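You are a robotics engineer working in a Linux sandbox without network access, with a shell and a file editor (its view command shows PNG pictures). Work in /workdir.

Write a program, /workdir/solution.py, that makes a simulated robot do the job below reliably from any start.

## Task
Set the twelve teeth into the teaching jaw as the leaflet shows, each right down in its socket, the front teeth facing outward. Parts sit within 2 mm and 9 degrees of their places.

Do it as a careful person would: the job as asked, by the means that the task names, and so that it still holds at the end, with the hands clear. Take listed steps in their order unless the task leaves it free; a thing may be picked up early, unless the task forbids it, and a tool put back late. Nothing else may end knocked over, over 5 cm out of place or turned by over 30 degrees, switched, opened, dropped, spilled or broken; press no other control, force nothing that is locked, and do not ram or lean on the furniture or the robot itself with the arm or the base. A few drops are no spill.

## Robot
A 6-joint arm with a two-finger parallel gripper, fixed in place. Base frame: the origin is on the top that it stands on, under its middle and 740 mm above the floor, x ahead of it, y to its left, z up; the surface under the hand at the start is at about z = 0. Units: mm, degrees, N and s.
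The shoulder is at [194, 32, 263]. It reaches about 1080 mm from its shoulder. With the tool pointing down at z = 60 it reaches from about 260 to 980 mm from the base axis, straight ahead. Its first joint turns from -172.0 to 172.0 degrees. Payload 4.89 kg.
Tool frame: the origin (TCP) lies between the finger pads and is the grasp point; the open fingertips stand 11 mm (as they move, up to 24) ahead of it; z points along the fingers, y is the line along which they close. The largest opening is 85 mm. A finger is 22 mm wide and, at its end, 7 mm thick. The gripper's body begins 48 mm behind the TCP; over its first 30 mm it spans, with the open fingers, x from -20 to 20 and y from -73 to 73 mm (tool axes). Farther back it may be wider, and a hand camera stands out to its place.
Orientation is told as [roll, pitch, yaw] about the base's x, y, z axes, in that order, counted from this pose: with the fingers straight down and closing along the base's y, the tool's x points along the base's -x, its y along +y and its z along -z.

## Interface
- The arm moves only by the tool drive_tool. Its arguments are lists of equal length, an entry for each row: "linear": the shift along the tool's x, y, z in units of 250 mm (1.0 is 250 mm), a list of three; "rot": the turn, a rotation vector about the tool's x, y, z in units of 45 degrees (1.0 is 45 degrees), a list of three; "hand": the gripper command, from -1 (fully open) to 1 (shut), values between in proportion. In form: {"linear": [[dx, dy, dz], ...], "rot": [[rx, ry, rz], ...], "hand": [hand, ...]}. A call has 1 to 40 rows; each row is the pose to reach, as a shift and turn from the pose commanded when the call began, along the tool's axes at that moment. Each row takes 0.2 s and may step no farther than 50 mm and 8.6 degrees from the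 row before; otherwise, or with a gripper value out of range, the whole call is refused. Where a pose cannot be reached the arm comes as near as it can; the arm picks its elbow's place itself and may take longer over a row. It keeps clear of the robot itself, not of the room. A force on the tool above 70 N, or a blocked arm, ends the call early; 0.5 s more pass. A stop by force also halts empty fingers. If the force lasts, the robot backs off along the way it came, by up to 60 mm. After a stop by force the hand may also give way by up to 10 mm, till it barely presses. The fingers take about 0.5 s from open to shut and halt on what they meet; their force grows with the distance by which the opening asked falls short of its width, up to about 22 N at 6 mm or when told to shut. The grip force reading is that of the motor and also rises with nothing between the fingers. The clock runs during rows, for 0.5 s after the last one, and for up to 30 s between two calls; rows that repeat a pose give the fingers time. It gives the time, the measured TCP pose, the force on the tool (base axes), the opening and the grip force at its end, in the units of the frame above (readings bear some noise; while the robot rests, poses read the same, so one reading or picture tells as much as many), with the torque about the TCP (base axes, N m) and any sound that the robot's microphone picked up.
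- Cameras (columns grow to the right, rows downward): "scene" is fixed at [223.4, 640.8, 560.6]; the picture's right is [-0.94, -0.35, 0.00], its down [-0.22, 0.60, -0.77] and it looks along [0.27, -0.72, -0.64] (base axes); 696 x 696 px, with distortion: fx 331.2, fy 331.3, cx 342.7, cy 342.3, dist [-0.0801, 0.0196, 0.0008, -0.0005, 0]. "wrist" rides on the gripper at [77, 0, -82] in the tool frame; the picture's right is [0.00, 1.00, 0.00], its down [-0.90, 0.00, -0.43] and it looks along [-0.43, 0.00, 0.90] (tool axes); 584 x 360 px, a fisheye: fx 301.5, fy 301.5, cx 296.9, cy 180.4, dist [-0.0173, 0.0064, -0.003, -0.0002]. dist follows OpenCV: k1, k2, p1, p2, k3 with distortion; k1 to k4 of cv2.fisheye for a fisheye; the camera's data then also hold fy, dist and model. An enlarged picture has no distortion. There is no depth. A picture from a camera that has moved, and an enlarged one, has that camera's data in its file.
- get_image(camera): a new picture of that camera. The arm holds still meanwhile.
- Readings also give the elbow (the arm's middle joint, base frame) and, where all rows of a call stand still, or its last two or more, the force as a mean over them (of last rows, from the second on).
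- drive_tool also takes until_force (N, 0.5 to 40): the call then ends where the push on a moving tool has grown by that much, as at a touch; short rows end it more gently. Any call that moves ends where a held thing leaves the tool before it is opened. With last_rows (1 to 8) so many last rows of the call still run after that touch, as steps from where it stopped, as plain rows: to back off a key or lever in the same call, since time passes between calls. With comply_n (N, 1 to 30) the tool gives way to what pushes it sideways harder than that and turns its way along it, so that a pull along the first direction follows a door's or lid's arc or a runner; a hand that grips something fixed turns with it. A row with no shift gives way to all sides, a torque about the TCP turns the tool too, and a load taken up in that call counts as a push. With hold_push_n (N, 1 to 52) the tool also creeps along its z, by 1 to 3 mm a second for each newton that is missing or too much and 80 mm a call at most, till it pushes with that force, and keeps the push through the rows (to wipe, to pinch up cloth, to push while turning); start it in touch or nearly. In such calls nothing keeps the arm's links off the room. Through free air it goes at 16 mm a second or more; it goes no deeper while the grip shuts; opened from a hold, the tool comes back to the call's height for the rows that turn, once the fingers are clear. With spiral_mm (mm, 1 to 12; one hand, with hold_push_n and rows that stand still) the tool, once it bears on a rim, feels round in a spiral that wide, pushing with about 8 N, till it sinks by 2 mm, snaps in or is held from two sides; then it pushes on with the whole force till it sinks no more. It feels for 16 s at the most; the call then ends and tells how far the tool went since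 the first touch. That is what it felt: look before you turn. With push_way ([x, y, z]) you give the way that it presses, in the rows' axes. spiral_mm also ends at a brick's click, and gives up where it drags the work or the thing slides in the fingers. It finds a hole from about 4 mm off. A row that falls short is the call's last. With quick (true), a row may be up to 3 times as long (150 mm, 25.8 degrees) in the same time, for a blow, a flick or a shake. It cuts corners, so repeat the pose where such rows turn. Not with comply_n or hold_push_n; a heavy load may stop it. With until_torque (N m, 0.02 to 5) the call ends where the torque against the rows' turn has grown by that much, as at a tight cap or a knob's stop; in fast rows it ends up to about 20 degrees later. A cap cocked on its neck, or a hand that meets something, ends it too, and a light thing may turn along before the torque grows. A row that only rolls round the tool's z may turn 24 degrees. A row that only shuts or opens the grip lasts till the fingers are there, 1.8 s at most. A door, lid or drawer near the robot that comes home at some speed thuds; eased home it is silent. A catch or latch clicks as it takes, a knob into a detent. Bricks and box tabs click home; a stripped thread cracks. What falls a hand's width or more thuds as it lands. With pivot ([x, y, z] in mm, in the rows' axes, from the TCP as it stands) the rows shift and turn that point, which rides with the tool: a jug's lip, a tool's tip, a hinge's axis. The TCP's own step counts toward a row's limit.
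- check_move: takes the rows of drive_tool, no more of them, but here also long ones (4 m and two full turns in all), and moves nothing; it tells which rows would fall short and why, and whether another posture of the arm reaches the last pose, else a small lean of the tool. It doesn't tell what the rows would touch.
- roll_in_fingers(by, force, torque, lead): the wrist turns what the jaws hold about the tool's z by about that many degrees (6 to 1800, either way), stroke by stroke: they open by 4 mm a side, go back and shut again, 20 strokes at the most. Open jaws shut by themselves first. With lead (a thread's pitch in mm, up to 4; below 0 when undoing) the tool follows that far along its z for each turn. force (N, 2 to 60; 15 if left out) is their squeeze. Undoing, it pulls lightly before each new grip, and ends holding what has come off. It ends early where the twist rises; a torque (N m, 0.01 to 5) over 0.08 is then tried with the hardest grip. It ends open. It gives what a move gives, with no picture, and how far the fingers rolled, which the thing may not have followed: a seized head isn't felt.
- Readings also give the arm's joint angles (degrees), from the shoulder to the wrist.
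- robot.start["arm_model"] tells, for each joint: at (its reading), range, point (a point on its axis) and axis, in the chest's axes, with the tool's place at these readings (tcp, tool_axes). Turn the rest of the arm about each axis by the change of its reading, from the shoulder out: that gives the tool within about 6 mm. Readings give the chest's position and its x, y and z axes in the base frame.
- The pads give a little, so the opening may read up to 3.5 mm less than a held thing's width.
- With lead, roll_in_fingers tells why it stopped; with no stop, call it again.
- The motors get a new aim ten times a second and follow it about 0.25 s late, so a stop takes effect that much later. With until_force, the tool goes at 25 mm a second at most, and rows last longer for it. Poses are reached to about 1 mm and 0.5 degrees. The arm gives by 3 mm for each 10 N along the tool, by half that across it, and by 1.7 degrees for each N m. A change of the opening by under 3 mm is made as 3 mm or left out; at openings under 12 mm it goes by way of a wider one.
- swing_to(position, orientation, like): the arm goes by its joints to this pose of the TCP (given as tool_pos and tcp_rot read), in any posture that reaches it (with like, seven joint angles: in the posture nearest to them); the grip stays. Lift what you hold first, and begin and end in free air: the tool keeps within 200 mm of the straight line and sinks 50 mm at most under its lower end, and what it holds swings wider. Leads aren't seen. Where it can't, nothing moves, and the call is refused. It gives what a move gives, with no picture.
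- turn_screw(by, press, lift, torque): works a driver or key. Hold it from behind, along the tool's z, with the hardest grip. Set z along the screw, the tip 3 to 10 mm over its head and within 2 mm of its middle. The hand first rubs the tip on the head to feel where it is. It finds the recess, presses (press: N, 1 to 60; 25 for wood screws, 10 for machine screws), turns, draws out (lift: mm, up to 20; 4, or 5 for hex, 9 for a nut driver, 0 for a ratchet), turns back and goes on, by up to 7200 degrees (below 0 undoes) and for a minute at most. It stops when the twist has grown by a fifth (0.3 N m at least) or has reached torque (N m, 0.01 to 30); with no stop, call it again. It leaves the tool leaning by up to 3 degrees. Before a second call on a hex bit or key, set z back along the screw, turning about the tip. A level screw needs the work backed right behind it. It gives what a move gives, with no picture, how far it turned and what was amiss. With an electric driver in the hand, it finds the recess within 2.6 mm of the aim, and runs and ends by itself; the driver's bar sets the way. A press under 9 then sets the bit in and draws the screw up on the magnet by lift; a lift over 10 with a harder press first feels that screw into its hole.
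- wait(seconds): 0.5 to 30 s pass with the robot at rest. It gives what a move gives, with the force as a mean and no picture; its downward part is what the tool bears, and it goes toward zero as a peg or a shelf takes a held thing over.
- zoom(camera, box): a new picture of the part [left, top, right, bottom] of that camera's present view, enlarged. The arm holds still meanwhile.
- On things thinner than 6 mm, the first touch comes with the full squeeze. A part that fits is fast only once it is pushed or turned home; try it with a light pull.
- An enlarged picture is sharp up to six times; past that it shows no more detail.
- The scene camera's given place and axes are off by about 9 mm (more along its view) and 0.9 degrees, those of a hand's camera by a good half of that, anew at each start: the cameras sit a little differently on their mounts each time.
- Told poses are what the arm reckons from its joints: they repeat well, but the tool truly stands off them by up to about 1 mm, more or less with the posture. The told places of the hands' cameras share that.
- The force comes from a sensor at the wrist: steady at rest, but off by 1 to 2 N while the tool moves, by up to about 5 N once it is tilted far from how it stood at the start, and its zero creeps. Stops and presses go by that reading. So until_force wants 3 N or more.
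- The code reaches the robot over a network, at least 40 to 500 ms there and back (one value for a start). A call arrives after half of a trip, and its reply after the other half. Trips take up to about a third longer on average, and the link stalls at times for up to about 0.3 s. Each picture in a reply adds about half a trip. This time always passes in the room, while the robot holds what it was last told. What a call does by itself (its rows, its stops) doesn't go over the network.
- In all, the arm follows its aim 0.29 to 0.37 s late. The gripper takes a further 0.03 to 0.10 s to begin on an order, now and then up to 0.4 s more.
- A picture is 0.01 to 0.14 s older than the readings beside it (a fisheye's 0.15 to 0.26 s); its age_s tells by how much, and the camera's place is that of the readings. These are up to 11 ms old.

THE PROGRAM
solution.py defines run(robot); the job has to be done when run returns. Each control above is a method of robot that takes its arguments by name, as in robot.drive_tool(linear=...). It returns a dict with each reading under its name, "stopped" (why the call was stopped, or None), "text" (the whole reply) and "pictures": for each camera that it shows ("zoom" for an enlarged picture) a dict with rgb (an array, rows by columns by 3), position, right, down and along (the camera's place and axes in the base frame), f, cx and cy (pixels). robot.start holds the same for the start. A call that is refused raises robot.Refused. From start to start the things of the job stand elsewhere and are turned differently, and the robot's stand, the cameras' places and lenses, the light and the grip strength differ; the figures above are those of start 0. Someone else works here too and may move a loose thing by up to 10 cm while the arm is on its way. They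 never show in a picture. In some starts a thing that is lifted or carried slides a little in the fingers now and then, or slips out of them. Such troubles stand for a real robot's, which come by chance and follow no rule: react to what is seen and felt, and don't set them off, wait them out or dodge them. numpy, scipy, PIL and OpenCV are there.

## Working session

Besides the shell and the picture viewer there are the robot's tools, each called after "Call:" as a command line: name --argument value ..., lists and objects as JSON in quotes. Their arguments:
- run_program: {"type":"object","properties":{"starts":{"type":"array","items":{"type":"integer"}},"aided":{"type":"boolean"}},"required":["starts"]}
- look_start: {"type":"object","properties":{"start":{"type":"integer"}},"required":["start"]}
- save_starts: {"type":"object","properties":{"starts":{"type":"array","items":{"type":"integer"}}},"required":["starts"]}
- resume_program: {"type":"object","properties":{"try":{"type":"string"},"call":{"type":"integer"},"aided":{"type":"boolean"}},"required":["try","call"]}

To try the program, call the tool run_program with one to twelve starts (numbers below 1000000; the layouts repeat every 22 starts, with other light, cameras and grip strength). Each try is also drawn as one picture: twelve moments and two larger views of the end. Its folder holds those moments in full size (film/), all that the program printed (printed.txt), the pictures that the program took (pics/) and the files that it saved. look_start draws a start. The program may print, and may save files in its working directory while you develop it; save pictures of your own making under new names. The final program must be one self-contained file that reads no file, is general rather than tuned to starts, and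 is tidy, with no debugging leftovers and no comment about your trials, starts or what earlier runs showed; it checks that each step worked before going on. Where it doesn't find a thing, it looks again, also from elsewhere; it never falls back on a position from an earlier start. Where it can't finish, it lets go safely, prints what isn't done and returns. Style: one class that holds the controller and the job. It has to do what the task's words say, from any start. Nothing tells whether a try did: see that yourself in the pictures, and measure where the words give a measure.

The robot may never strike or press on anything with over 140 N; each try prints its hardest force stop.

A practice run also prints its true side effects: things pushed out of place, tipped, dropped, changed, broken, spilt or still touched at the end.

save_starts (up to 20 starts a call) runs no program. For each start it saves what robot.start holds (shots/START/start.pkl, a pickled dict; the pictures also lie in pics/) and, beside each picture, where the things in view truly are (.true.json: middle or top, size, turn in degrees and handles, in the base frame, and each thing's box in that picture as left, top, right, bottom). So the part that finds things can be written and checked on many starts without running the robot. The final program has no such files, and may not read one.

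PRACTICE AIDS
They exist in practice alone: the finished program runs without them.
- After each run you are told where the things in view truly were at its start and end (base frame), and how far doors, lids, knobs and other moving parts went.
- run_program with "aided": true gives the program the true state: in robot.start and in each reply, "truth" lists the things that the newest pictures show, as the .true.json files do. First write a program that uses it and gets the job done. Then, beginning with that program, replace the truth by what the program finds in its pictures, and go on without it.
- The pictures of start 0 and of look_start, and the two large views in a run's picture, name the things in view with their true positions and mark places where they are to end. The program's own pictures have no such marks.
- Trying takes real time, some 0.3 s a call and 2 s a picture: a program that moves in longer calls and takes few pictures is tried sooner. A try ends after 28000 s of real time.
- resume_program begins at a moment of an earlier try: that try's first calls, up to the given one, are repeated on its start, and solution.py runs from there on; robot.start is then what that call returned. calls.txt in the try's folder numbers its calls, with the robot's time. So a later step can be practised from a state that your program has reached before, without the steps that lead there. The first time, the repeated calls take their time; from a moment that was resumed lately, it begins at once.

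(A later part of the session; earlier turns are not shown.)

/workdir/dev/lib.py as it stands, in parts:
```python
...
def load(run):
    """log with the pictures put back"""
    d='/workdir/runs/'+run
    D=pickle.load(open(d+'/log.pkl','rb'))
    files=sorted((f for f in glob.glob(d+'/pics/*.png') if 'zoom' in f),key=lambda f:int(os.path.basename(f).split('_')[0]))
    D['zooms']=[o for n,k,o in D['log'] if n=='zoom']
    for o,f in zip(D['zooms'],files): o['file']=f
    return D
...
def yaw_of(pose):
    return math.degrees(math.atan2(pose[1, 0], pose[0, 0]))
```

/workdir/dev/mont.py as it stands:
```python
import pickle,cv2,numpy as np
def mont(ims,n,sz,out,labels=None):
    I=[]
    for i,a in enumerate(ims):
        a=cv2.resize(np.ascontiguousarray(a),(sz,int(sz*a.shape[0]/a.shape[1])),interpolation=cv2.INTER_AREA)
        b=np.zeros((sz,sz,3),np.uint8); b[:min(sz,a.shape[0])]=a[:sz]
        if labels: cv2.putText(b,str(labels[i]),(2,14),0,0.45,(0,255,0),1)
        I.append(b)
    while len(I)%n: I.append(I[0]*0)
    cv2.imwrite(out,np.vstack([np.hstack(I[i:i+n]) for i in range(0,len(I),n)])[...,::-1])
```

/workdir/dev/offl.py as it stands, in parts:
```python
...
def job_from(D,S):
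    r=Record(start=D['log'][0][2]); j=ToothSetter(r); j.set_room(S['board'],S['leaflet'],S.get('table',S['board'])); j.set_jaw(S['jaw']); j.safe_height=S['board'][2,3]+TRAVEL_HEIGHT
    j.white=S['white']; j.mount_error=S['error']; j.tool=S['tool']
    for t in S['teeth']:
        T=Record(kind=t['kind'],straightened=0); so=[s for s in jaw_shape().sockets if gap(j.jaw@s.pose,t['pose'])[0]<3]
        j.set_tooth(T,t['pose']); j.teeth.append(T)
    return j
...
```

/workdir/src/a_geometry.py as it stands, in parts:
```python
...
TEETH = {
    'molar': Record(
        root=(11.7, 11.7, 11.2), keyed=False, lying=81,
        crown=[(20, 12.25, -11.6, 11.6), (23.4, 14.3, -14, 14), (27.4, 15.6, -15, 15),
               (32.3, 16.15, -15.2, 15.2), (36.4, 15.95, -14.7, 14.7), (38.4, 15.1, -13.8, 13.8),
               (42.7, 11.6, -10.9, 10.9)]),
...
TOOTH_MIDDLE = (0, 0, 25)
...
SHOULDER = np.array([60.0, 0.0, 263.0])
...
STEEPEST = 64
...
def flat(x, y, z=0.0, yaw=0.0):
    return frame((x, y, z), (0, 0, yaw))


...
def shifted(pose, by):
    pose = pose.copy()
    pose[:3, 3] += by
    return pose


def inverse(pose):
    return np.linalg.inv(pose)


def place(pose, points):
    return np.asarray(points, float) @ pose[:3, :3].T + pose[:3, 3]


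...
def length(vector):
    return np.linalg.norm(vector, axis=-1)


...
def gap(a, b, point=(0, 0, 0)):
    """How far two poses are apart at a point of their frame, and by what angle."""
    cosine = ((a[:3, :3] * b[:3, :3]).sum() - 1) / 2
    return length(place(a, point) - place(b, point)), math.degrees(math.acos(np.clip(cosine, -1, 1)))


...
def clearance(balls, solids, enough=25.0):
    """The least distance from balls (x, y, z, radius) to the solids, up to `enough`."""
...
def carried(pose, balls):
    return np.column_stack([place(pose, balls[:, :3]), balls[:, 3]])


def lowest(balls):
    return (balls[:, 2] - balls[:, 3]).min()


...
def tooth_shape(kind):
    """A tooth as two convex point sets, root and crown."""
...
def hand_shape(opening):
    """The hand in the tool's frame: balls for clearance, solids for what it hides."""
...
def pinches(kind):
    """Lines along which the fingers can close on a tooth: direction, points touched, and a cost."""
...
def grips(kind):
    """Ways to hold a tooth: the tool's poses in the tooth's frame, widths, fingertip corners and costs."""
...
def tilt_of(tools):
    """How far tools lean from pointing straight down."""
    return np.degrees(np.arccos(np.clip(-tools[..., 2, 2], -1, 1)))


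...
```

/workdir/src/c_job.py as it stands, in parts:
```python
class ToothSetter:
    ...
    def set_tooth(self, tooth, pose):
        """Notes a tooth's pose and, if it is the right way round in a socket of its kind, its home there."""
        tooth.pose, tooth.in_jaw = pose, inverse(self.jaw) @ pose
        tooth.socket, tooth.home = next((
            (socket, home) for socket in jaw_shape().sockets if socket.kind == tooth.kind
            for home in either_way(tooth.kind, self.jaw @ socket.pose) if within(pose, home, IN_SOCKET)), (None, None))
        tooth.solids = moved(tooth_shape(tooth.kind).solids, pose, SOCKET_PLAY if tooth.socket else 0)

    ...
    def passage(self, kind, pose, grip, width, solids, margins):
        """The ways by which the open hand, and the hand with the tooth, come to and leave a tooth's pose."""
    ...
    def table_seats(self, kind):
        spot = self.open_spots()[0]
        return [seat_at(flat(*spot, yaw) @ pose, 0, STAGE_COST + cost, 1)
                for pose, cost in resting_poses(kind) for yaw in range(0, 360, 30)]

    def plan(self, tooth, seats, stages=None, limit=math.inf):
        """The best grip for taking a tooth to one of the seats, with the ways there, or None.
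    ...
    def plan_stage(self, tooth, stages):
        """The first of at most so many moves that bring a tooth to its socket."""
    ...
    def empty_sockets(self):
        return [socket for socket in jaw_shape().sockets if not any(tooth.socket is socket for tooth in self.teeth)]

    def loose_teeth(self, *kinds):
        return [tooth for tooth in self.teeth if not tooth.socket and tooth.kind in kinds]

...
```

```bash
cd /workdir && grep -n "found" runs/034_start215/notes.txt | cut -c1-200; python3 - <<'EOF'
exec(open('/workdir/dev/lib.py').read())
for run in ('034_start215','034_start212'):
    D=load(run)
    print(run, {k:(np.round(v[:3,3]),round(yaw_of(v))) for k,v in D['state'].items() if isinstance(v,np.ndarray) and v.shape==(4,4)})
    for N in D['notes']:
        if N['w'][0] in('found','plan'): print(N['call'],N['w'][:2],N['pose'][:3,3],N['pose'][:3,2], N['w'][2:5])
EOF
```

```text
2:58 found incisor 0.92 0.45 3
3:66 found molar 0.78 0.42 3
4:77 found premolar 0.79 0.35 3
5:85 found canine 0.86 0.41 3
6:94 found incisor 0.83 0.37 3
7:102 found premolar 0.78 0.39 3
8:111 found incisor 0.82 0.37 3
9:119 found premolar 0.75 0.22 3
10:126 found premolar 0.73 0.29 3
11:134 found molar 0.70 0.32 3
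12:146 found canine 0.75 0.29 3
13:154 found incisor 0.81 0.44 3
30:197 found molar 0.72 0.18 3
31:204 found incisor 0.88 0.34 3
59:266 found premolar 0.78 0.23 3
128:505 found incisor 0.86 0.28 3
129:513 found canine 0.87 0.40 3
130:522 found incisor 0.83 0.35 3
131:529 found incisor 0.81 0.36 3
132:540 found canine 0.92 0.25 3
133:548 found incisor 0.86 0.49 3
034_start215 {'board': (array([ 406., -462.,    0.]), 104), 'jaw': (array([ 457., -461.,   50.]), 118), 'leaflet': (array([ 231., -448.,    0.]), 104), 'table': (array([ 350., -459.,    0.]), 104), 'error': (array([-0.,  1.,  9.]), 0), 'tool': (array([ 250., -321.,  300.]), 20)}
58 ('found', 'incisor') [ 581.41 -701.61    6.8 ] [0.84 0.54 0.09] (np.float64(0.91577153448313), np.float64(0.45471863794559436), 3)
66 ('found', 'molar') [ 449.48 -181.99   11.95] [-0.01  0.01  1.  ] (np.float64(0.7825704413155835), np.float64(0.4171940498408303), 3)
77 ('found', 'premolar') [ 264.96 -201.11   12.42] [-0.01 -0.    1.  ] (np.float64(0.7927505374221268), np.float64(0.35006375285168484), 3)
85 ('found', 'canine') [ 206.98 -124.18    0.46] [-0.01  0.    1.  ] (np.float64(0.8586614966708541), np.float64(0.4066882666994119), 3)
94 ('found', 'incisor') [ 358.38 -720.12   12.57] [-0.    0.01  1.  ] (np.float64(0.8320506447899902), np.float64(0.36912237026496525), 3)
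102 ('found', 'premolar') [ 251.28 -251.82   12.14] [0. 0. 1.] (np.float64(0.7823093593308934), np.float64(0.3870953706030996), 3)
111 ('found', 'incisor') [ 435.36 -801.59    0.2 ] [-0.    0.01  1.  ] (np.float64(0.8248668784430805), np.float64(0.36586465275387386), 3)
119 ('found', 'premolar') [ 510.77 -782.92    4.53] [-0.27 -0.95  0.16] (np.float64(0.7521565057700511), np.float64(0.2190275055442521), 3)
126 ('found', 'premolar') [ 272.85 -403.96    7.98] [-0.71  0.7   0.11] (np.float64(0.7263585361153067), np.float64(0.29132146865578235), 3)
134 ('found', 'molar') [ 544.14 -634.91   12.23] [ 0.01 -0.    1.  ] (np.float64(0.6979952966865237), np.float64(0.32120930881226534), 3)
146 ('found', 'canine') [ 274.64 -367.88   12.33] [-0.    0.01  1.  ] (np.float64(0.7532198722831938), np.float64(0.2873397670491039), 3)
154 ('found', 'incisor') [ 340.45 -622.45   12.26] [-0.  0.  1.] (np.float64(0.8130784056896466), np.float64(0.4399547354897119), 3)
154 ('plan', 'molar') [ 449.48 -181.99   11.95] [-0.01  0.01  1.  ] (np.float64(11.861307012035478), 'socket', np.float64(30.4))
172 ('plan', 'molar') [ 544.14 -634.91   12.23] [ 0.01 -0.    1.  ] (np.float64(11.761084908821399), 'socket', np.float64(30.4))
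197 ('found', 'molar') [ 652.38 -732.29   10.46] [-0.48  0.86  0.18] (np.float64(0.7181386232556672), np.float64(0.1848348606366974), 3)
204 ('found', 'incisor') [ 634.55 -807.53    4.01] [0.42 0.9  0.11] (np.float64(0.8800797244190284), np.float64(0.34206993616886594), 3)
204 ('plan', 'molar') [ 652.38 -732.29   10.46] [-0.48  0.86  0.18] (np.float64(71.78565545656986), 'socket', np.float64(30.4))
224 ('plan', 'premolar') [ 264.96 -201.11   12.42] [-0.01 -0.    1.  ] (np.float64(29.237359528394247), 'socket', np.float64(23.2))
241 ('plan', 'premolar') [ 251.28 -251.82   12.14] [0. 0. 1.] (np.float64(10.729464800257103), 'socket', np.float64(23.2))
266 ('found', 'premolar') [ 210.25 -257.39    4.97] [-0.45  0.88  0.16] (np.float64(0.7819747547661975), np.float64(0.22968414627694134), 3)
266 ('plan', 'premolar') [ 510.77 -782.92    4.53] [-0.27 -0.95  0.16] (np.float64(92.32891870338757), 0, np.float64(23.2))
285 ('plan', 'premolar') [ 210.25 -257.39    4.97] [-0.45  0.88  0.16] (np.float64(142.59027784581627), 0, np.float64(44.487303039050005))
303 ('plan', 'premolar') [ 598.44 -181.82    4.74] [-0.01  0.99  0.17] (np.float64(54.416188853124915), 'socket', np.float64(23.2))
331 ('plan', 'premolar') [529.9   24.71   4.53] [0.85 0.51 0.16] (np.float64(55.7727161109198), 'socket', np.float64(23.2))
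406 ('plan', 'canine') [ 274.64 -367.88   12.33] [-0.    0.01  1.  ] (np.float64(50.72042521425753), 16, np.float64(19.8))
424 ('plan', 'premolar') [ 272.85 -403.96    7.98] [-0.71  0.7   0.11] (np.float64(153.8221859264174), 0, np.float64(20.4))
445 ('plan', 'premolar') [ 598.14 -180.44    8.42] [0.   0.99 0.1 ] (np.float64(79.31405910198856), 16, np.float64(20.4))
467 ('plan', 'premolar') [ 493.5  -672.14   12.22] [0.01 0.01 1.  ] (np.float64(10.045308022654478), 'socket', np.float64(23.2))
505 ('found', 'incisor') [ 634.6  -807.4     3.58] [0.42 0.9  0.12] (np.float64(0.8641416807349998), np.float64(0.2826557820133391), 3)
513 ('found', 'canine') [ 207.05 -124.33    0.54] [-0.  0.  1.] (np.float64(0.8678354610170074), np.float64(0.4024756987807285), 3)
522 ('found', 'incisor') [ 358.28 -720.1    12.3 ] [-0.    0.01  1.  ] (np.float64(0.8293214136596524), np.float64(0.3542349247504364), 3)
529 ('found', 'incisor') [ 435.31 -801.57    0.27] [-0.  0.  1.] (np.float64(0.8124366428995071), np.float64(0.36013683232871774), 3)
540 ('found', 'canine') [ 386.45 -235.58   12.51] [0. 0. 1.] (np.float64(0.9171975359112512), np.float64(0.24768429141029868), 3)
548 ('found', 'incisor') [ 340.52 -622.42   12.34] [-0.  0.  1.] (np.float64(0.860942540676179), np.float64(0.48573143571832433), 3)
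587 ('plan', 'canine') [ 207.05 -124.33    0.54] [-0.  0.  1.] (np.float64(55.93308310735299), 11, np.float64(21.15))
606 ('plan', 'canine') [ 386.45 -235.58   12.51] [0. 0. 1.] (np.float64(15.723813570193803), 'socket', np.float64(21.15))
626 ('plan', 'canine') [ 372.82 -178.71   12.66] [0. 0. 1.] (np.float64(15.685217206905357), 'socket', np.float64(21.15))
645 ('plan', 'incisor') [ 634.6  -807.4     3.58] [0.42 0.9  0.12] (np.float64(160.08694076500655), 0, np.float64(17.1))
663 ('plan', 'incisor') [ 358.28 -720.1    12.3 ] [-0.    0.01  1.  ] (np.float64(32.913279904252235), 'socket', np.float64(16.6))
681 ('plan', 'incisor') [ 435.31 -801.57    0.27] [-0.  0.  1.] (np.float64(21.084860888022707), 'socket', np.float64(17.1))
699 ('plan', 'incisor') [ 340.52 -622.42   12.34] [-0.  0.  1.] (np.float64(40.00717193895926), 'socket', np.float64(17.1))
716 ('plan', 'incisor') [ 598.25 -157.6     0.51] [0. 0. 1.] (np.float64(24.873345531574543), 'socket', np.float64(17.1))
746 ('plan', 'incisor') [ 520.46 -438.04   30.96] [0.09 0.03 1.  ] (np.float64(57.19663992524546), 'socket', np.float64(17.506796965274276))
034_start212 {'board': (array([ 472., -320.,   -0.]), 171), 'jaw': (array([ 470., -359.,   50.]), -166), 'leaflet': (array([ 409., -513.,   -0.]), 172), 'table': (array([ 469., -337.,   -0.]), 171), 'error': (array([0., 4., 2.]), 0), 'tool': (array([ 364., -382.,  299.]), -159)}
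58 ('found', 'incisor') [ 776.89 -242.11    0.23] [0. 0. 1.] (np.float64(0.8144547286186602), np.float64(0.4316248465890634), 3)
68 ('found', 'premolar') [ 176.72 -376.71   11.78] [ 0.   -0.01  1.  ] (np.float64(0.8662723791471478), np.float64(0.3821155972212154), 3)
75 ('found', 'canine') [ 113.88 -357.31    0.26] [0.   0.01 1.  ] (np.float64(0.8381467450317931), np.float64(0.3791797795294459), 3)
84 ('found', 'molar') [ 739.92 -558.22   42.95] [-0.    0.01 -1.  ] (np.float64(0.7901554995569339), np.float64(0.3044302872835006), 3)
95 ('found', 'canine') [ 249.61 -150.99    0.29] [-0.    0.01  1.  ] (np.float64(0.8383999434017697), np.float64(0.4629150330233467), 3)
104 ('found', 'incisor') [ 843.63 -294.15    0.18] [ 0. -0.  1.] (np.float64(0.8479158941440913), np.float64(0.47450599605475097), 3)
112 ('found', 'incisor') [ 809.35 -431.58    0.15] [-0.  0.  1.] (np.float64(0.8263371729588902), np.float64(0.46306009007425764), 3)
123 ('found', 'premolar') [ 401.13 -185.78    0.18] [-0.01  0.    1.  ] (np.float64(0.8416556407157937), np.float64(0.40632532014476275), 3)
131 ('found', 'premolar') [ 595.26 -205.57    0.22] [0. 0. 1.] (np.float64(0.8577825440580915), np.float64(0.38530589773508694), 3)
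139 ('found', 'incisor') [ 695.89 -255.76   12.25] [0. 0. 1.] (np.float64(0.8709818213333056), np.float64(0.40598093038160865), 3)
148 ('found', 'molar') [ 118.83 -281.5     0.32] [0.   0.02 1.  ] (np.float64(0.7598883808184357), np.float64(0.32711129173765463), 3)
157 ('found', 'premolar') [ 301.55 -327.93   12.32] [0. 0. 1.] (np.float64(0.8911113451504069), np.float64(0.4507116141114762), 3)
157 ('plan', 'molar') [ 739.92 -558.22   42.95] [-0.    0.01 -1.  ] (np.float64(169.15712216842763), 0, np.float64(32.3))
173 ('plan', 'molar') [ 118.83 -281.5     0.32] [0.   0.02 1.  ] (np.float64(23.079221065514766), 'socket', np.float64(30.4))
202 ('found', 'molar') [  49.17 -215.23   10.68] [-0.08 -0.99  0.14] (np.float64(0.7063190408540188), np.float64(0.1693099285241101), 3)
202 ('plan', 'molar') [514.09 -89.    11.46] [-0.04  0.99  0.13] (np.float64(71.14858127621591), 16, np.float64(32.3))
234 ('found', 'molar') [514.63 -89.69  10.58] [-0.04  0.99  0.12] (np.float64(0.6774101213422444), np.float64(0.13253226432794252), 3)
234 ('plan', 'molar') [  49.17 -215.23   10.68] [-0.08 -0.99  0.14] (np.float64(170.9607067035997), 11, np.float64(33.59606509550093))
265 ('found', 'molar') [ -16.22 -229.85   10.45] [-0.97  0.19  0.14] (np.float64(0.6823014914102856), np.float64(0.15623381535024827), 3)
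265 ('plan', 'molar') [514.63 -89.69  10.58] [-0.04  0.99  0.12] (np.float64(75.10868111905849), 16, np.float64(32.3))
284 ('plan', 'molar') [ 642.33 -311.08   11.86] [0.01 0.01 1.  ] (np.float64(11.878349442774386), 'socket', np.float64(30.4))
322 ('found', 'incisor') [ 776.8  -241.81    0.1 ] [ 0. -0.  1.] (np.float64(0.8197403121430344), np.float64(0.452173220768043), 3)
330 ('found', 'premolar') [ 176.61 -377.44   12.11] [0.   0.01 1.  ] (np.float64(0.7822176692652287), np.float64(0.35527610334796783), 3)
338 ('found', 'canine') [ 113.94 -357.33    0.44] [0.   0.01 1.  ] (np.float64(0.8269020315583159), np.float64(0.34306226867991496), 3)
347 ('found', 'canine') [ 249.72 -151.3     0.58] [-0.    0.01  1.  ] (np.float64(0.8628239699589957), np.float64(0.4207645598443067), 3)
356 ('found', 'incisor') [ 843.64 -293.85    0.11] [ 0. -0.  1.] (np.float64(0.8445484045464361), np.float64(0.48483637955331305), 3)
364 ('found', 'incisor') [ 809.36 -431.59    0.06] [-0.  0.  1.] (np.float64(0.8228516564867022), np.float64(0.4561650647841844), 3)
375 ('found', 'premolar') [ 401.19 -185.93    0.25] [-0.01  0.    1.  ] (np.float64(0.8484432223248142), np.float64(0.41409034303185493), 3)
383 ('found', 'premolar') [ 595.23 -205.5     0.  ] [0. 0. 1.] (np.float64(0.859550070616148), np.float64(0.38762530132987016), 3)
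391 ('found', 'incisor') [ 695.87 -255.76   12.16] [0. 0. 1.] (np.float64(0.879860345030163), np.float64(0.3896635840824521), 3)
398 ('found', 'premolar') [ 301.92 -328.03   12.08] [-0. -0.  1.] (np.float64(0.8771001964595141), np.float64(0.3367887272833635), 3)
448 ('found', 'molar') [ -16.11 -229.99   10.71] [-0.97  0.19  0.13] (np.float64(0.6768719052163913), np.float64(0.14981714106482458), 3)
448 ('plan', 'premolar') [ 176.61 -377.44   12.11] [0.   0.01 1.  ] (np.float64(9.882562374638805), 'socket', np.float64(23.2))
466 ('plan', 'premolar') [ 401.19 -185.93    0.25] [-0.01  0.    1.  ] (np.float64(9.886579273563108), 'socket', np.float64(23.2))
484 ('plan', 'premolar') [ 595.23 -205.5     0.  ] [0. 0. 1.] (np.float64(9.875985261285901), 'socket', np.float64(23.2))
503 ('plan', 'premolar') [ 301.92 -328.03   12.08] [-0. -0.  1.] (np.float64(9.850535564871015), 'socket', np.float64(23.2))
521 ('plan', 'canine') [ 113.94 -357.33    0.44] [0.   0.01 1.  ] (np.float64(15.730434536484783), 'socket', np.float64(21.15))
540 ('plan', 'canine') [ 249.72 -151.3     0.58] [-0.    0.01  1.  ] (np.float64(47.527595722874665), 'socket', np.float64(21.15))
558 ('plan', 'incisor') [ 776.8  -241.81    0.1 ] [ 0. -0.  1.] (np.float64(20.17772555973213), 'socket', np.float64(17.1))
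578 ('plan', 'incisor') [ 843.64 -293.85    0.11] [ 0. -0.  1.] (np.float64(21.19730174607729), 'socket', np.float64(17.1))
598 ('plan', 'incisor') [ 809.36 -431.59    0.06] [-0.  0.  1.] (np.float64(22.7768765880741), 'socket', np.float64(17.1))
617 ('plan', 'incisor') [ 695.87 -255.76   12.16] [0. 0. 1.] (np.float64(23.337658722397407), 'socket', np.float64(17.1))
639 ('plan', 'incisor') [ 757.61 -329.21   12.47] [-0.   -0.01  1.  ] (np.float64(23.37564361442322), 'socket', np.float64(17.1))
733 ('found', 'molar') [ -16.17 -229.85   10.64] [-0.97  0.19  0.13] (np.float64(0.6902863848693411), np.float64(0.1599997222316183), 3)
770 ('found', 'molar') [ -16.23 -229.75   10.51] [-0.97  0.19  0.13] (np.float64(0.7012760803227165), np.float64(0.1747104008778837), 3)
```

View /workdir/runs/034_start215/film.png

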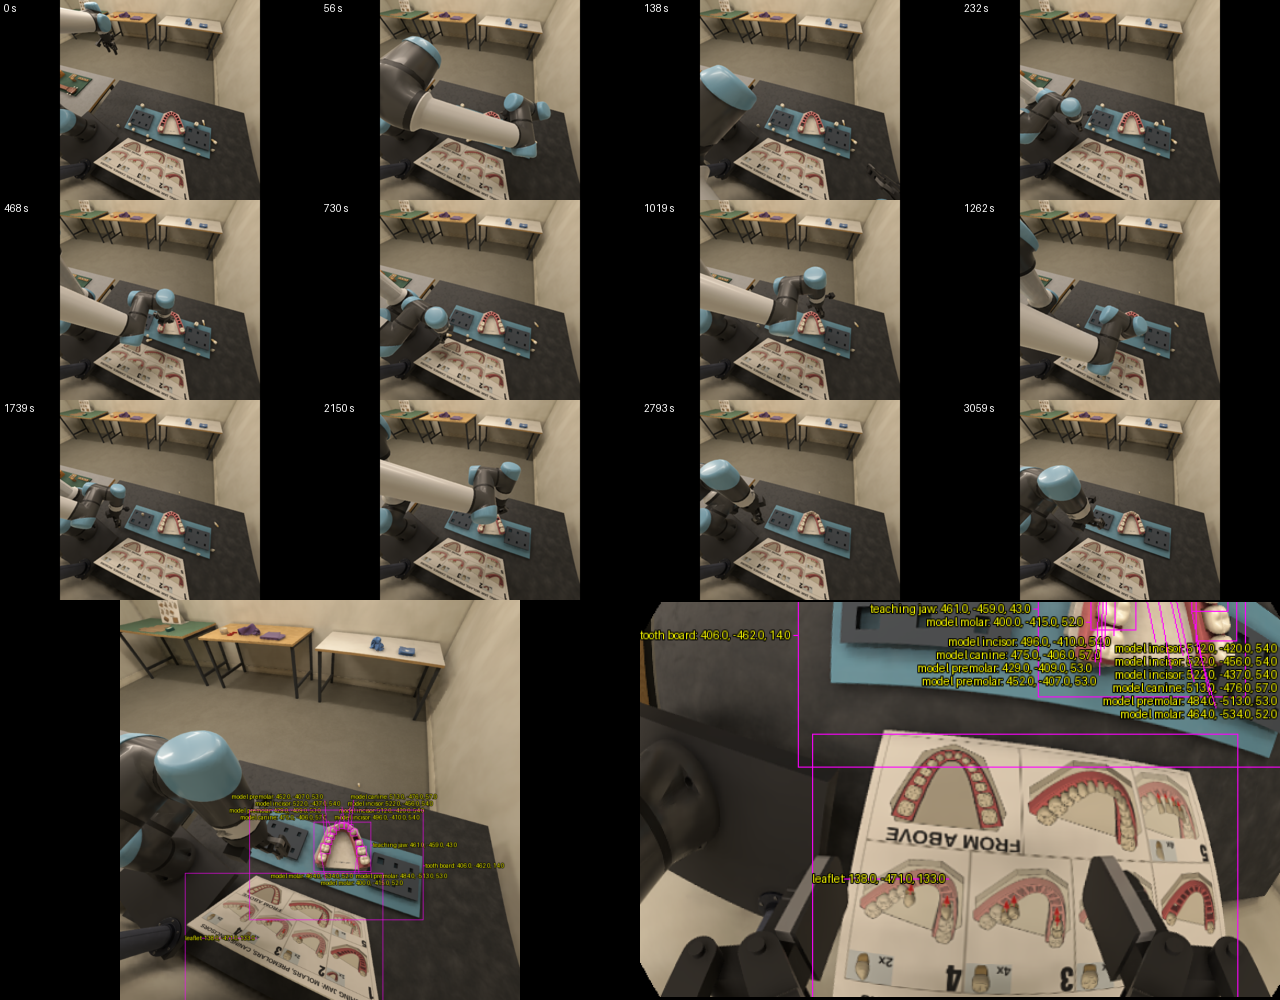

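```bash
cd /workdir && cat runs/034_start211/printed.txt | cut -c1-150; python3 - <<'EOF'
exec(open('/workdir/dev/lib.py').read())
for run in ('034_start211',):
    D=load(run); B=inverse(D['state']['board'])
    print(run, {k:(np.round((B@v)[:3,3]),round(yaw_of(B@v))) for k,v in D['state'].items() if isinstance(v,np.ndarray) and v.shape==(4,4)}, place(B,SHOULDER))
    for N in D['notes']:
        if N['w'][0] in('found','plan'): print(N['call'],N['w'][:2],(B@N['pose'])[:3,3],(B@N['pose'])[:3,2], round(N['w'][2],2),N['w'][3] if N['w'][0]=='plan' else '')
        if N['w'][0]=='nudge': print(N['call'],'nudge',place(B,N['w'][1]),place(B,N['w'][2])-place(B,N['w'][1]),round(N['w'][3]))
EOF
cat dev/offl.py dev/hook.py dev/harness.py
```

```text
Trouble: the arm stopped on its way: stopped in row 10: the held thing left the tool; the commanded pose is no
cpu 190 seated 12
034_start211 {'board': (array([0., 0., 0.]), 0), 'jaw': (array([-0.,  1., 50.]), 0), 'leaflet': (array([-15., 172.,  -0.]), -2), 'table': (array([-0., 19.,  0.]), 0), 'error': (array([ 541., -250.,    3.]), -176), 'tool': (array([ 88., -83., 300.]), -36)} [ 478.65 -246.16  263.02]
57 ('found', 'premolar') [-33.33 119.06   0.52] [ 0.   -0.01  1.  ] 0.86 
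65 ('found', 'canine') [275.67 103.63  12.54] [ 0.   -0.01  1.  ] 0.82 
74 ('found', 'premolar') [-283.31  -93.28   12.71] [ 0. -0.  1.] 0.79 
86 ('found', 'canine') [351.84  89.55   0.38] [ 0.01 -0.    1.  ] 0.86 
95 ('found', 'incisor') [-361.05  -51.95    0.67] [-0.   -0.01  1.  ] 0.86 
103 ('found', 'incisor') [-223.72  112.59   10.59] [ 0.62  0.78 -0.07] 0.91 
111 ('found', 'premolar') [326.5   -0.77  19.84] [ 0.82 -0.51 -0.26] 0.85 
119 ('found', 'premolar') [379.84  44.59   0.47] [-0. -0.  1.] 0.82 
128 ('found', 'molar') [-361.2    11.34    0.17] [-0.    0.01  1.  ] 0.79 
139 ('found', 'molar') [177.69 125.96   0.3 ] [ 0.   -0.01  1.  ] 0.79 
147 ('found', 'incisor') [-138.94 -132.35    0.89] [-0. -0.  1.] 0.82 
155 ('found', 'incisor') [-175.31   82.76   12.44] [ 0.01 -0.01  1.  ] 0.76 
155 ('plan', 'molar') [-361.2    11.34    0.17] [-0.    0.01  1.  ] 11.79 socket
173 ('plan', 'molar') [177.69 125.96   0.3 ] [ 0.   -0.01  1.  ] 11.86 socket
192 ('plan', 'premolar') [-33.33 119.06   0.52] [ 0.   -0.01  1.  ] 9.91 socket
210 ('plan', 'premolar') [-283.31  -93.28   12.71] [ 0. -0.  1.] 9.84 socket
230 ('plan', 'premolar') [326.5   -0.77  19.84] [ 0.82 -0.51 -0.26] 107.22 0
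250 ('plan', 'premolar') [379.84  44.59   0.47] [-0. -0.  1.] 15.61 socket
269 ('plan', 'premolar') [  70.91 -271.07    4.35] [-0.88  0.45  0.17] 52.24 socket
289 ('plan', 'canine') [275.67 103.63  12.54] [ 0.   -0.01  1.  ] 15.78 socket
309 ('plan', 'canine') [351.84  89.55   0.38] [ 0.01 -0.    1.  ] 15.76 socket
328 ('plan', 'incisor') [-361.05  -51.95    0.67] [-0.   -0.01  1.  ] 20.22 socket
348 ('plan', 'incisor') [-138.94 -132.35    0.89] [-0. -0.  1.] 21.21 socket
368 ('plan', 'incisor') [-175.31   82.76   12.44] [ 0.01 -0.01  1.  ] 23.5 socket
388 nudge [-238.18  119.16   30.96] [32.13 13.87  0.  ] 0
408 ('found', 'incisor') [-205.74  112.15    8.88] [ 0.74  0.67 -0.03] 0.89 
408 nudge [-216.55  120.03   32.95] [32.13 13.87  0.  ] 30
429 ('found', 'incisor') [-180.51  122.54    9.21] [ 0.62  0.78 -0.03] 0.92 
429 nudge [-189.85  140.6    26.54] [39.93  2.34  0.  ] 0
448 ('found', 'incisor') [-144.88  115.24    9.27] [ 0.48  0.87 -0.03] 0.88 
448 nudge [-161.63  129.87   27.44] [36.72 15.86  0.  ] 15
467 ('found', 'incisor') [-116.7   127.21    8.96] [ 0.53  0.85 -0.02] 0.9 
467 nudge [-134.26  153.34   26.43] [ 33.53 -10.03   0.  ] 30
487 ('found', 'incisor') [-80.32 120.07   9.77] [ 0.08  1.   -0.02] 0.91 
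487 nudge [-107.61  149.4    27.19] [29.7  -8.88  0.  ] 30
507 ('found', 'incisor') [-58.44 119.2    9.12] [ 0.09  1.   -0.03] 0.9 
507 nudge [-83.75 142.49  26.53] [30.95  1.81  0.  ] 30
526 ('found', 'incisor') [-32.84 120.3    9.1 ] [ 0.08  1.   -0.02] 0.91 
526 nudge [-60.19 149.64  26.54] [29.7  -8.88  0.  ] 30
545 ('found', 'incisor') [-10.86 119.5    9.1 ] [ 0.08  1.   -0.02] 0.9 
545 nudge [-38.01 148.82  26.55] [29.7  -8.88  0.  ] 30
564 ('found', 'incisor') [ 11.18 119.11   9.32] [ 0.08  1.   -0.03] 0.91 
564 nudge [-16.04 148.44  26.72] [29.7  -8.88  0.  ] 30
583 ('found', 'incisor') [ 34.03 118.09   9.33] [ 0.08  1.   -0.03] 0.9 
583 nudge [  6.83 147.41  26.75] [29.7  -8.88  0.  ] 30
602 ('found', 'incisor') [ 55.64 117.4    9.42] [ 0.08  1.   -0.03] 0.9 
602 nudge [ 28.43 146.72  26.82] [29.7  -8.88  0.  ] 30
621 ('found', 'incisor') [ 77.99 116.49   9.41] [ 0.08  1.   -0.03] 0.9 
621 nudge [108.88 137.03  26.82] [-30.95  -1.81  -0.  ] 30
640 ('found', 'incisor') [ 48.52 122.52  10.68] [ 0.36  0.93 -0.07] 0.91 
640 nudge [ 33.47 156.33  28.69] [  7.16 -30.16   0.  ] 30
659 ('found', 'incisor') [ 55.88 111.82  10.13] [ 0.5   0.86 -0.06] 0.91 
659 nudge [ 34.02 123.11  26.24] [28.46 12.29  0.  ] 30
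678 ('found', 'incisor') [ 82.25 109.84   9.32] [ 0.11  0.99 -0.02] 0.91 
678 nudge [ 56.71 133.72  26.75] [22.54 21.28  0.  ] 30
698 ('found', 'incisor') [ 93.45 114.34   9.21] [ 0.27  0.96 -0.03] 0.9 
698 nudge [126.89 128.23  26.61] [-29.7    8.88  -0.  ] 30
716 ('found', 'incisor') [ 67.49 123.9   10.47] [ 0.36  0.93 -0.07] 0.9 
716 nudge [102.8  149.23  28.54] [-25.45 -24.03  -0.  ] 30
734 ('found', 'incisor') [ 67.52 123.87  10.57] [ 0.36  0.93 -0.07] 0.9 
734 nudge [ 46.37 148.76  26.45] [ 17.04 -25.89   0.  ] 30
752 ('found', 'incisor') [ 82.2  118.89   9.09] [ 0.09  1.   -0.03] 0.9 
762 nudge [ 55.31 148.17  26.51] [29.7  -8.88  0.  ] 30
781 ('found', 'incisor') [105.3  117.62   9.52] [ 0.08  1.   -0.02] 0.91 
781 nudge [136.32 138.16  26.94] [-30.95  -1.81  -0.  ] 30
799 ('found', 'incisor') [ 75.27 124.11  10.67] [ 0.37  0.93 -0.07] 0.9 
799 nudge [107.59 146.47  33.2 ] [-22.54 -21.28  -0.  ] 30
819 ('found', 'incisor') [ 61.6  127.1    3.56] [0.48 0.87 0.13] 0.88 
819 ('plan', 'incisor') [ 61.6  127.1    3.56] [0.48 0.87 0.13] 146.71 0
838 ('plan', 'incisor') [ -63.66 -238.99    3.89] [ 0.51 -0.85  0.12] 100.2 0
857 ('plan', 'incisor') [-200.76 -259.99    1.12] [-0.01 -0.    1.  ] 23.95 socket
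882 ('found', 'incisor') [-166.73 -268.04    4.54] [-0.56  0.82  0.1 ] 0.89 
882 ('plan', 'incisor') [-166.73 -268.04    4.54] [-0.56  0.82  0.1 ] 97.34 11
903 ('plan', 'incisor') [-225.56   33.41   12.95] [0. 0. 1.] 23.88 socket
exec(open('/workdir/dev/lib.py').read())
def job_from(D,S):
    r=Record(start=D['log'][0][2]); j=ToothSetter(r); j.set_room(S['board'],S['leaflet'],S.get('table',S['board'])); j.set_jaw(S['jaw']); j.safe_height=S['board'][2,3]+TRAVEL_HEIGHT
    j.white=S['white']; j.mount_error=S['error']; j.tool=S['tool']
    for t in S['teeth']:
        T=Record(kind=t['kind'],straightened=0); so=[s for s in jaw_shape().sockets if gap(j.jaw@s.pose,t['pose'])[0]<3]
        j.set_tooth(T,t['pose']); j.teeth.append(T)
    return j
def simulate(j,verbose=True):
    ok=True
    for kind in TEETH:
        for _ in range(14):
            if not j.socket_seats(kind): break
            t=time.time(); p=j.next_move(kind)
            if p is None: print(kind,'NO PLAN %.1fs'%(time.time()-t),[(place(inverse(j.board),place(x.pose,TOOTH_MIDDLE)).round(),x.pose[2,:3]) for x in j.teeth if x.kind==kind and not x.socket]); ok=False; break
            g=inverse(p.tooth.pose)@p.take.empty[0]
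            if verbose or p.cost>45 or time.time()-t>3: print(p.tooth.kind,'socket' if p.seat.socket else p.seat.depth,'cost %.0f w %.1f open %.1f tilts %.0f %.0f'%(p.cost,p.width,p.take.opening,tilt_of(p.take.empty[0]),tilt_of(p.seat.pose@g)),'y',g[:3,1],'tip',place(g,(0,0,fingertip(p.width))),'%.1fs'%(time.time()-t))
            j.set_tooth(p.tooth,shifted(p.seat.pose,-p.seat.short*UP))
    return ok
if __name__=='__main__':
    for run in sys.argv[1:]:
        D=load(run); print('==',run); simulate(job_from(D,D['scenes'][0] if D.get('scenes') else D['state']),len(sys.argv)==2)


# ---- dev hook (not part of the final program)
import pickle, time, traceback
np.set_printoptions(precision=1, suppress=True, linewidth=200)
def yaw_of(pose):
    return math.degrees(math.atan2(pose[1, 0], pose[0, 0]))


class Proxy:
    def __init__(s, r):
        s.r = r; s.start = r.start; s.Refused = r.Refused; s.log = [('start', {}, r.start)]; s.truth = r.start.get('truth'); s.npic = 0
    def __getattr__(s, name):
        def call(**k):
            o = getattr(s.r, name)(**k)
            c = dict(o)
            if o.get('pictures'):
                c['pictures'] = {n: {a: b for a, b in p.items() if a != 'rgb'} for n, p in o['pictures'].items()}
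            s.log.append((name, k, c))
            if o.get('truth') is not None: s.truth = o['truth']
            return o
        return call
def dump(job):
    return dict(board=job.board, jaw=job.jaw, leaflet=job.leaflet, table=job.table, white=job.white, error=job.mount_error, tool=job.tool,
                teeth=[{k: v for k, v in vars(t).items() if k not in ('solids', 'socket')} for t in job.teeth])
def fmt(w):
    if isinstance(w, (float, np.floating)): return '%.2f' % w
    if isinstance(w, (tuple, list, np.ndarray)): return '(' + ' '.join(fmt(x) for x in w) + ')'
    return str(w)
def run(robot):
    p = Proxy(robot); job = ToothSetter(p); t0 = time.process_time(); notes = []; scenes = []
    def note(*w, **k):
        notes.append(dict(call=len(p.log) - 1, text=' '.join(fmt(x) for x in w), w=w, tool=job.tool, truth=p.truth, **k))
        if w[0] == 'plan': scenes.append(dump(job))
    job.note = note
    import builtins
    globals()['print'] = lambda *a: (notes.append(dict(call=len(p.log) - 1, text='PRINT ' + ' '.join(map(str, a)), w=('print',))), builtins.print(str(a[0])[:110]))
    try:
        job.run()
    except Exception:
        builtins.print(traceback.format_exc()[-700:]); notes.append(dict(call=len(p.log) - 1, text=traceback.format_exc(), w=('crash',)))
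    finally:
        pickle.dump(dict(log=p.log, state=dump(job), notes=notes, scenes=scenes), open('log.pkl', 'wb'))
        open('notes.txt', 'w').write(''.join('%d %s\n' % (n['call'], n['text']) for n in notes))
        builtins.print('cpu %.0f' % (time.process_time() - t0), 'seated', sum(bool(t.socket) for t in job.teeth))
# usage: python3 dev/harness.py RUN SCENE 'code using j' ; builds a solution.py that starts from a stored state
import sys,pickle,subprocess
D=pickle.load(open('/workdir/runs/%s/log.pkl'%sys.argv[1],'rb')); S=D['state'] if sys.argv[2]=='end' else D['scenes'][int(sys.argv[2])]
subprocess.run(['/workdir/mk.sh'])
open('/workdir/solution.py','a').write('''
def _set(j):
    S=pickle.loads(%r)
    j.set_room(S['board'],S['leaflet'],S.get('table',S['board'])); j.set_jaw(S['jaw']); j.safe_height=S['board'][2,3]+TRAVEL_HEIGHT; j.white=S['white']; j.mount_error=S['error']
    for t in S['teeth']:
        T=Record(kind=t['kind'],straightened=0); j.set_tooth(T,t['pose']); j.teeth.append(T)
    near=lambda x,y: min(j.teeth,key=lambda t:length(place(t.pose,TOOTH_MIDDLE)[:2]-(x,y)))
    exec(%r,dict(globals(),j=j,near=near))
ToothSetter.set_teeth=_set
'''%(pickle.dumps(S),sys.argv[3]))

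W={k:v for k,v in D['log'][0][2]['pictures']['wrist'].items() if k!='rgb'}; st={k:D['log'][0][2][k] for k in('tool_pos','tcp_rot','opening')}; st['pictures']={'wrist':W}
open('/workdir/solution.py','a').write("""
_init=ToothSetter.__init__
def _init2(j,r):
    r.start=pickle.loads(%r); r.start['pictures']['wrist']['rgb']=np.zeros(%r); _init(j,r); j.reading=r.wait(seconds=0.5); j.tool=read_pose(j.reading)
ToothSetter.__init__=_init2
"""%(pickle.dumps(st),D['log'][0][2]['pictures']['wrist']['rgb'].shape))
```

```bash
cd /workdir && cat > dev/nud.py <<'EOF'
exec(open('/workdir/dev/offl.py').read().split("if __name__")[0])
def state_at(run,call):
    """job with the last scene before the call, and the tooth last found"""
    D=load(run); plans=[N for N in D['notes'] if N['w'][0]=='plan']
    k=max(i for i,N in enumerate(plans) if N['call']<call); j=job_from(D,D['scenes'][k])
    j.teeth=[t for t in j.teeth if gap(t.pose,plans[k]['pose'])[0]>1]
    return D,j
def add(j,kind,pose):
    T=Record(kind=kind,straightened=0); j.set_tooth(T,pose); j.teeth.append(T); return T
EOF
python3 - <<'EOF'
exec(open('/workdir/dev/nud.py').read())
D,j=state_at('034_start211',388); T=j.loose_teeth('incisor')[0]; B=inverse(j.board)
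t=time.time(); print(j.plan_stage(T,3),time.time()-t)
for d in ((-22,0),(-45,0),(-70,0),(-15,15),(0,22),(22,0)):
    U=Record(kind='incisor',straightened=0); j.set_tooth(U,shifted(T.pose,j.board[:3,:2]@d)); keep=j.teeth; j.teeth=[x for x in keep if x is not T]+[U]
    t=time.time(); p=j.plan_stage(U,3); print(d,p and p.cost,time.time()-t); j.teeth=keep
self=j; tooth=T
solids, hand = self.solids(tooth), hand_shape(0).balls
body, middle = carried(tooth.pose, tooth_shape(tooth.kind).balls), place(tooth.pose, TOOTH_MIDDLE)
around = [other for other in solids if other.corners[:, 2].max() > lowest(body) + 3]
for yaw in range(0,360,20):
    way=flat(0,0,0,yaw)[:3,0]
    print(B[:3,:3]@way, [round(clearance(body + (*(step * way), 0), around, 40),1) for step in (3, 10, 20, 35,60,100)], round(0.02 * abs(length((middle + 35 * way - SHOULDER)[:2]) - 550),2))
EOF
```

```text
None 0.7901561260223389
(-22, 0) None 0.32695603370666504
(-45, 0) None 0.30454039573669434
(-70, 0) None 0.3165152072906494
(-15, 15) None 0.31474852561950684
(0, 22) None 0.3147752285003662
(22, 0) None 0.30867624282836914
[-1.   -0.06 -0.  ] [np.float64(-0.1), np.float64(-0.5), np.float64(-1.1), np.float64(-1.9), np.float64(-3.0), np.float64(-3.5)] 5.28
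[-0.92 -0.4  -0.  ] [np.float64(-1.1), np.float64(-3.0), np.float64(-5.3), np.float64(-5.5), np.float64(-6.0), np.float64(-6.0)] 5.12
[-0.73 -0.69 -0.  ] [np.float64(-1.9), np.float64(-4.3), np.float64(-5.5), np.float64(-6.0), np.float64(-6.0), np.float64(-6.0)] 4.91
[-0.45 -0.89  0.  ] [np.float64(-2.6), np.float64(-5.5), np.float64(-5.5), np.float64(-6.0), np.float64(-6.0), np.float64(-6.0)] 4.67
[-0.12 -0.99  0.  ] [np.float64(-2.9), np.float64(-5.5), np.float64(-6.0), np.float64(-6.0), np.float64(-6.0), np.float64(-6.0)] 4.43
[ 0.23 -0.97  0.  ] [np.float64(-2.8), np.float64(-5.5), np.float64(-6.0), np.float64(-6.0), np.float64(-6.0), np.float64(-6.0)] 4.22
[ 0.55 -0.84  0.  ] [np.float64(-2.4), np.float64(-5.5), np.float64(-5.5), np.float64(-6.0), np.float64(-6.0), np.float64(-6.0)] 4.07
[ 0.8 -0.6  0. ] [np.float64(-1.7), np.float64(-3.6), np.float64(-5.5), np.float64(-6.0), np.float64(-6.0), np.float64(-6.0)] 3.99
[ 0.96 -0.29  0.  ] [np.float64(-0.7), np.float64(-2.8), np.float64(-3.3), np.float64(-5.5), np.float64(-5.5), np.float64(-6.0)] 4.0
[1.   0.06 0.  ] [np.float64(0.3), np.float64(0.7), np.float64(1.3), np.float64(2.2), np.float64(3.6), np.float64(6.0)] 4.09
[0.92 0.4  0.  ] [np.float64(1.3), np.float64(4.1), np.float64(8.0), np.float64(11.6), np.float64(1.0), np.float64(-7.3)] 4.26
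[0.73 0.69 0.  ] [np.float64(2.2), np.float64(7.0), np.float64(12.5), np.float64(1.9), np.float64(-7.3), np.float64(-18.0)] 4.48
[ 0.45  0.89 -0.  ] [np.float64(2.8), np.float64(9.1), np.float64(8.6), np.float64(-3.1), np.float64(-12.2), np.float64(-18.5)] 4.72
[ 0.12  0.99 -0.  ] [np.float64(3.1), np.float64(10.0), np.float64(6.9), np.float64(-4.3), np.float64(-14.1), np.float64(-18.5)] 4.96
[-0.23  0.97 -0.  ] [np.float64(3.0), np.float64(9.8), np.float64(7.6), np.float64(-3.7), np.float64(-12.4), np.float64(-10.7)] 5.16
[-0.55  0.84 -0.  ] [np.float64(2.6), np.float64(8.5), np.float64(10.6), np.float64(-1.1), np.float64(-4.5), np.float64(18.8)] 5.3
[-0.8  0.6 -0. ] [np.float64(1.9), np.float64(6.1), np.float64(12.1), np.float64(7.2), np.float64(10.0), np.float64(40.0)] 5.38
[-0.96  0.29 -0.  ] [np.float64(1.0), np.float64(3.0), np.float64(5.8), np.float64(10.1), np.float64(17.3), np.float64(28.8)] 5.37
```

```bash
cd /workdir && python3 - <<'EOF'
exec(open('/workdir/dev/nud.py').read())
D,j=state_at('034_start211',388); T=j.loose_teeth('incisor')[0]; B=inverse(j.board)
print(B@T.pose, [ (s.kind,s.rank) for s in j.empty_sockets()])
for d in ((0,0),(-70,0)):
    U=Record(kind='incisor',straightened=0); j.set_tooth(U,shifted(T.pose,j.board[:3,:2]@d)); keep=j.teeth; j.teeth=[x for x in keep if x is not T]+[U]
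    o=grips('incisor'); tools=U.pose@o.poses; tilt=tilt_of(tools); above=place(U.pose,o.tips)[...,2].min(1)
    us=np.flatnonzero((tilt<STEEPEST)&(above>.1)); print(len(o.poses),len(us))
    ok=[i for i in us if j.passage('incisor',U.pose,o.poses[i],o.widths[i],j.solids(U),(13,8,5))]
    print(len(ok),{tuple(np.round(o.poses[i][:3,1],2)) for i in us},{tuple(np.round(o.poses[i][:3,1],2)) for i in ok})
    p=j.plan(U,j.table_seats('incisor')); print(p and p.cost)
    j.teeth=keep
for k in TEETH:
    print(k,[(tuple(np.round(p.axis,2)),round(p.width,1),round(p.cost)) for p in pinches(k)])
EOF
```

```text
[[  -0.69   -0.37    0.62 -223.72]
 [   0.5     0.37    0.78  112.59]
 [  -0.52    0.85   -0.07   10.59]
 [   0.      0.      0.      1.  ]] [('incisor', 5), ('incisor', 5)]
31246 232
24 {(np.float64(0.71), np.float64(0.71), np.float64(-0.0)), (np.float64(0.16), np.float64(-0.0), np.float64(-0.99)), (np.float64(-0.16), np.float64(0.0), np.float64(0.99)), (np.float64(-0.0), np.float64(-0.0), np.float64(-1.0)), (np.float64(0.0), np.float64(0.0), np.float64(1.0)), (np.float64(-0.71), np.float64(-0.71), np.float64(0.0))} {(np.float64(-0.71), np.float64(-0.71), np.float64(0.0)), (np.float64(0.71), np.float64(0.71), np.float64(-0.0))}
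None
31246 232
24 {(np.float64(0.71), np.float64(0.71), np.float64(-0.0)), (np.float64(0.16), np.float64(-0.0), np.float64(-0.99)), (np.float64(-0.16), np.float64(0.0), np.float64(0.99)), (np.float64(-0.0), np.float64(-0.0), np.float64(-1.0)), (np.float64(0.0), np.float64(0.0), np.float64(1.0)), (np.float64(-0.71), np.float64(-0.71), np.float64(0.0))} {(np.float64(-0.71), np.float64(-0.71), np.float64(0.0)), (np.float64(0.71), np.float64(0.71), np.float64(-0.0))}
None
molar [((np.float64(0.0), np.float64(1.0), np.float64(0.0)), np.float64(30.4), 0), ((np.float64(-0.26), np.float64(0.97), np.float64(0.0)), np.float64(32.1), 32), ((np.float64(-0.5), np.float64(0.87), np.float64(0.0)), np.float64(33.9), 27), ((np.float64(-0.71), np.float64(0.71), np.float64(0.0)), np.float64(34.9), 21), ((np.float64(-0.87), np.float64(0.5), np.float64(0.0)), np.float64(34.8), 22), ((np.float64(-0.97), np.float64(0.26), np.float64(0.0)), np.float64(33.6), 28), ((np.float64(-1.0), np.float64(0.0), np.float64(0.0)), np.float64(32.3), 14), ((np.float64(-0.97), np.float64(-0.26), np.float64(0.0)), np.float64(33.6), 28), ((np.float64(-0.87), np.float64(-0.5), np.float64(0.0)), np.float64(34.8), 22), ((np.float64(-0.71), np.float64(-0.71), np.float64(0.0)), np.float64(34.9), 21), ((np.float64(-0.5), np.float64(-0.87), np.float64(0.0)), np.float64(33.9), 27), ((np.float64(-0.26), np.float64(-0.97), np.float64(0.0)), np.float64(32.1), 32), ((np.float64(0.0), np.float64(0.0), np.float64(1.0)), np.float64(42.7), 25), ((np.float64(0.16), np.float64(0.0), np.float64(0.99)), np.float64(45.0), 37), ((np.float64(-0.16), np.float64(0.0), np.float64(0.99)), np.float64(45.0), 37), ((np.float64(0.0), np.float64(0.16), np.float64(0.99)), np.float64(44.8), 36), ((np.float64(0.0), np.float64(-0.16), np.float64(0.99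)), np.float64(44.8), 36), ((np.float64(1.0), np.float64(0.0), np.float64(0.0)), np.float64(23.4), 15), ((np.float64(0.0), np.float64(1.0), np.float64(0.0)), np.float64(22.4), 15)]
premolar [((np.float64(0.0), np.float64(1.0), np.float64(0.0)), np.float64(23.2), 0), ((np.float64(-0.26), np.float64(0.97), np.float64(0.0)), np.float64(23.9), 25), ((np.float64(-0.5), np.float64(0.87), np.float64(0.0)), np.float64(24.5), 20), ((np.float64(-0.71), np.float64(0.71), np.float64(0.0)), np.float64(24.3), 24), ((np.float64(-0.87), np.float64(0.5), np.float64(0.0)), np.float64(23.3), 30), ((np.float64(-0.97), np.float64(0.26), np.float64(0.0)), np.float64(21.8), 34), ((np.float64(-1.0), np.float64(0.0), np.float64(0.0)), np.float64(20.4), 14), ((np.float64(-0.97), np.float64(-0.26), np.float64(0.0)), np.float64(21.8), 34), ((np.float64(-0.87), np.float64(-0.5), np.float64(0.0)), np.float64(23.3), 30), ((np.float64(-0.71), np.float64(-0.71), np.float64(0.0)), np.float64(24.3), 24), ((np.float64(-0.5), np.float64(-0.87), np.float64(0.0)), np.float64(24.5), 20), ((np.float64(-0.26), np.float64(-0.97), np.float64(0.0)), np.float64(23.9), 25), ((np.float64(0.0), np.float64(0.0), np.float64(1.0)), np.float64(44.3), 25), ((np.float64(0.16), np.float64(0.0), np.float64(0.99)), np.float64(44.5), 29), ((np.float64(-0.16), np.float64(0.0), np.float64(0.99)), np.float64(44.5), 29), ((np.float64(0.0), np.float64(0.16), np.float64(0.99)), np.float64(45.7), 30), ((np.float64(0.0), np.float64(-0.16), np.float64(0.99)), np.float64(45.7), 30), ((np.float64(1.0), np.float64(0.0), np.float64(0.0)), np.float64(11.9), 15), ((np.float64(0.0), np.float64(1.0), np.float64(0.0)), np.float64(16.3), 15)]
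canine [((np.float64(0.0), np.float64(1.0), np.float64(0.0)), np.float64(21.2), 0), ((np.float64(-0.26), np.float64(0.97), np.float64(0.0)), np.float64(21.8), 25), ((np.float64(-0.5), np.float64(0.87), np.float64(0.0)), np.float64(22.2), 20), ((np.float64(-0.71), np.float64(0.71), np.float64(0.0)), np.float64(22.2), 21), ((np.float64(-0.87), np.float64(0.5), np.float64(0.0)), np.float64(21.8), 26), ((np.float64(-0.97), np.float64(0.26), np.float64(0.0)), np.float64(20.8), 30), ((np.float64(-1.0), np.float64(0.0), np.float64(0.0)), np.float64(19.8), 14), ((np.float64(-0.97), np.float64(-0.26), np.float64(0.0)), np.float64(20.8), 30), ((np.float64(-0.87), np.float64(-0.5), np.float64(0.0)), np.float64(21.8), 26), ((np.float64(-0.71), np.float64(-0.71), np.float64(0.0)), np.float64(22.2), 21), ((np.float64(-0.5), np.float64(-0.87), np.float64(0.0)), np.float64(22.2), 20), ((np.float64(-0.26), np.float64(-0.97), np.float64(0.0)), np.float64(21.8), 25), ((np.float64(0.0), np.float64(0.0), np.float64(1.0)), np.float64(52.5), 27), ((np.float64(0.16), np.float64(0.0), np.float64(0.99)), np.float64(52.5), 30), ((np.float64(-0.16), np.float64(0.0), np.float64(0.99)), np.float64(52.5), 30), ((np.float64(0.0), np.float64(0.16), np.float64(0.99)), np.float64(52.3), 31), ((np.float64(0.0), np.float64(-0.16), np.float64(0.99)), np.float64(52.9), 28), ((np.float64(0.0), np.float64(1.0), np.float64(0.0)), np.float64(16.6), 15)]
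incisor [((np.float64(0.0), np.float64(1.0), np.float64(0.0)), np.float64(17.1), 0), ((np.float64(-0.26), np.float64(0.97), np.float64(0.0)), np.float64(17.5), 24), ((np.float64(-0.5), np.float64(0.87), np.float64(0.0)), np.float64(17.7), 22), ((np.float64(-0.71), np.float64(0.71), np.float64(0.0)), np.float64(17.6), 22), ((np.float64(-1.0), np.float64(0.0), np.float64(0.0)), np.float64(16.6), 14), ((np.float64(-0.71), np.float64(-0.71), np.float64(0.0)), np.float64(17.6), 22), ((np.float64(-0.5), np.float64(-0.87), np.float64(0.0)), np.float64(17.7), 22), ((np.float64(-0.26), np.float64(-0.97), np.float64(0.0)), np.float64(17.5), 24), ((np.float64(0.0), np.float64(0.0), np.float64(1.0)), np.float64(46.8), 28), ((np.float64(0.16), np.float64(0.0), np.float64(0.99)), np.float64(47.9), 28), ((np.float64(-0.16), np.float64(0.0), np.float64(0.99)), np.float64(47.9), 28), ((np.float64(0.0), np.float64(0.16), np.float64(0.99)), np.float64(46.5), 33), ((np.float64(0.0), np.float64(-0.16), np.float64(0.99)), np.float64(47.4), 26), ((np.float64(0.0), np.float64(1.0), np.float64(0.0)), np.float64(13.6), 15)]
```

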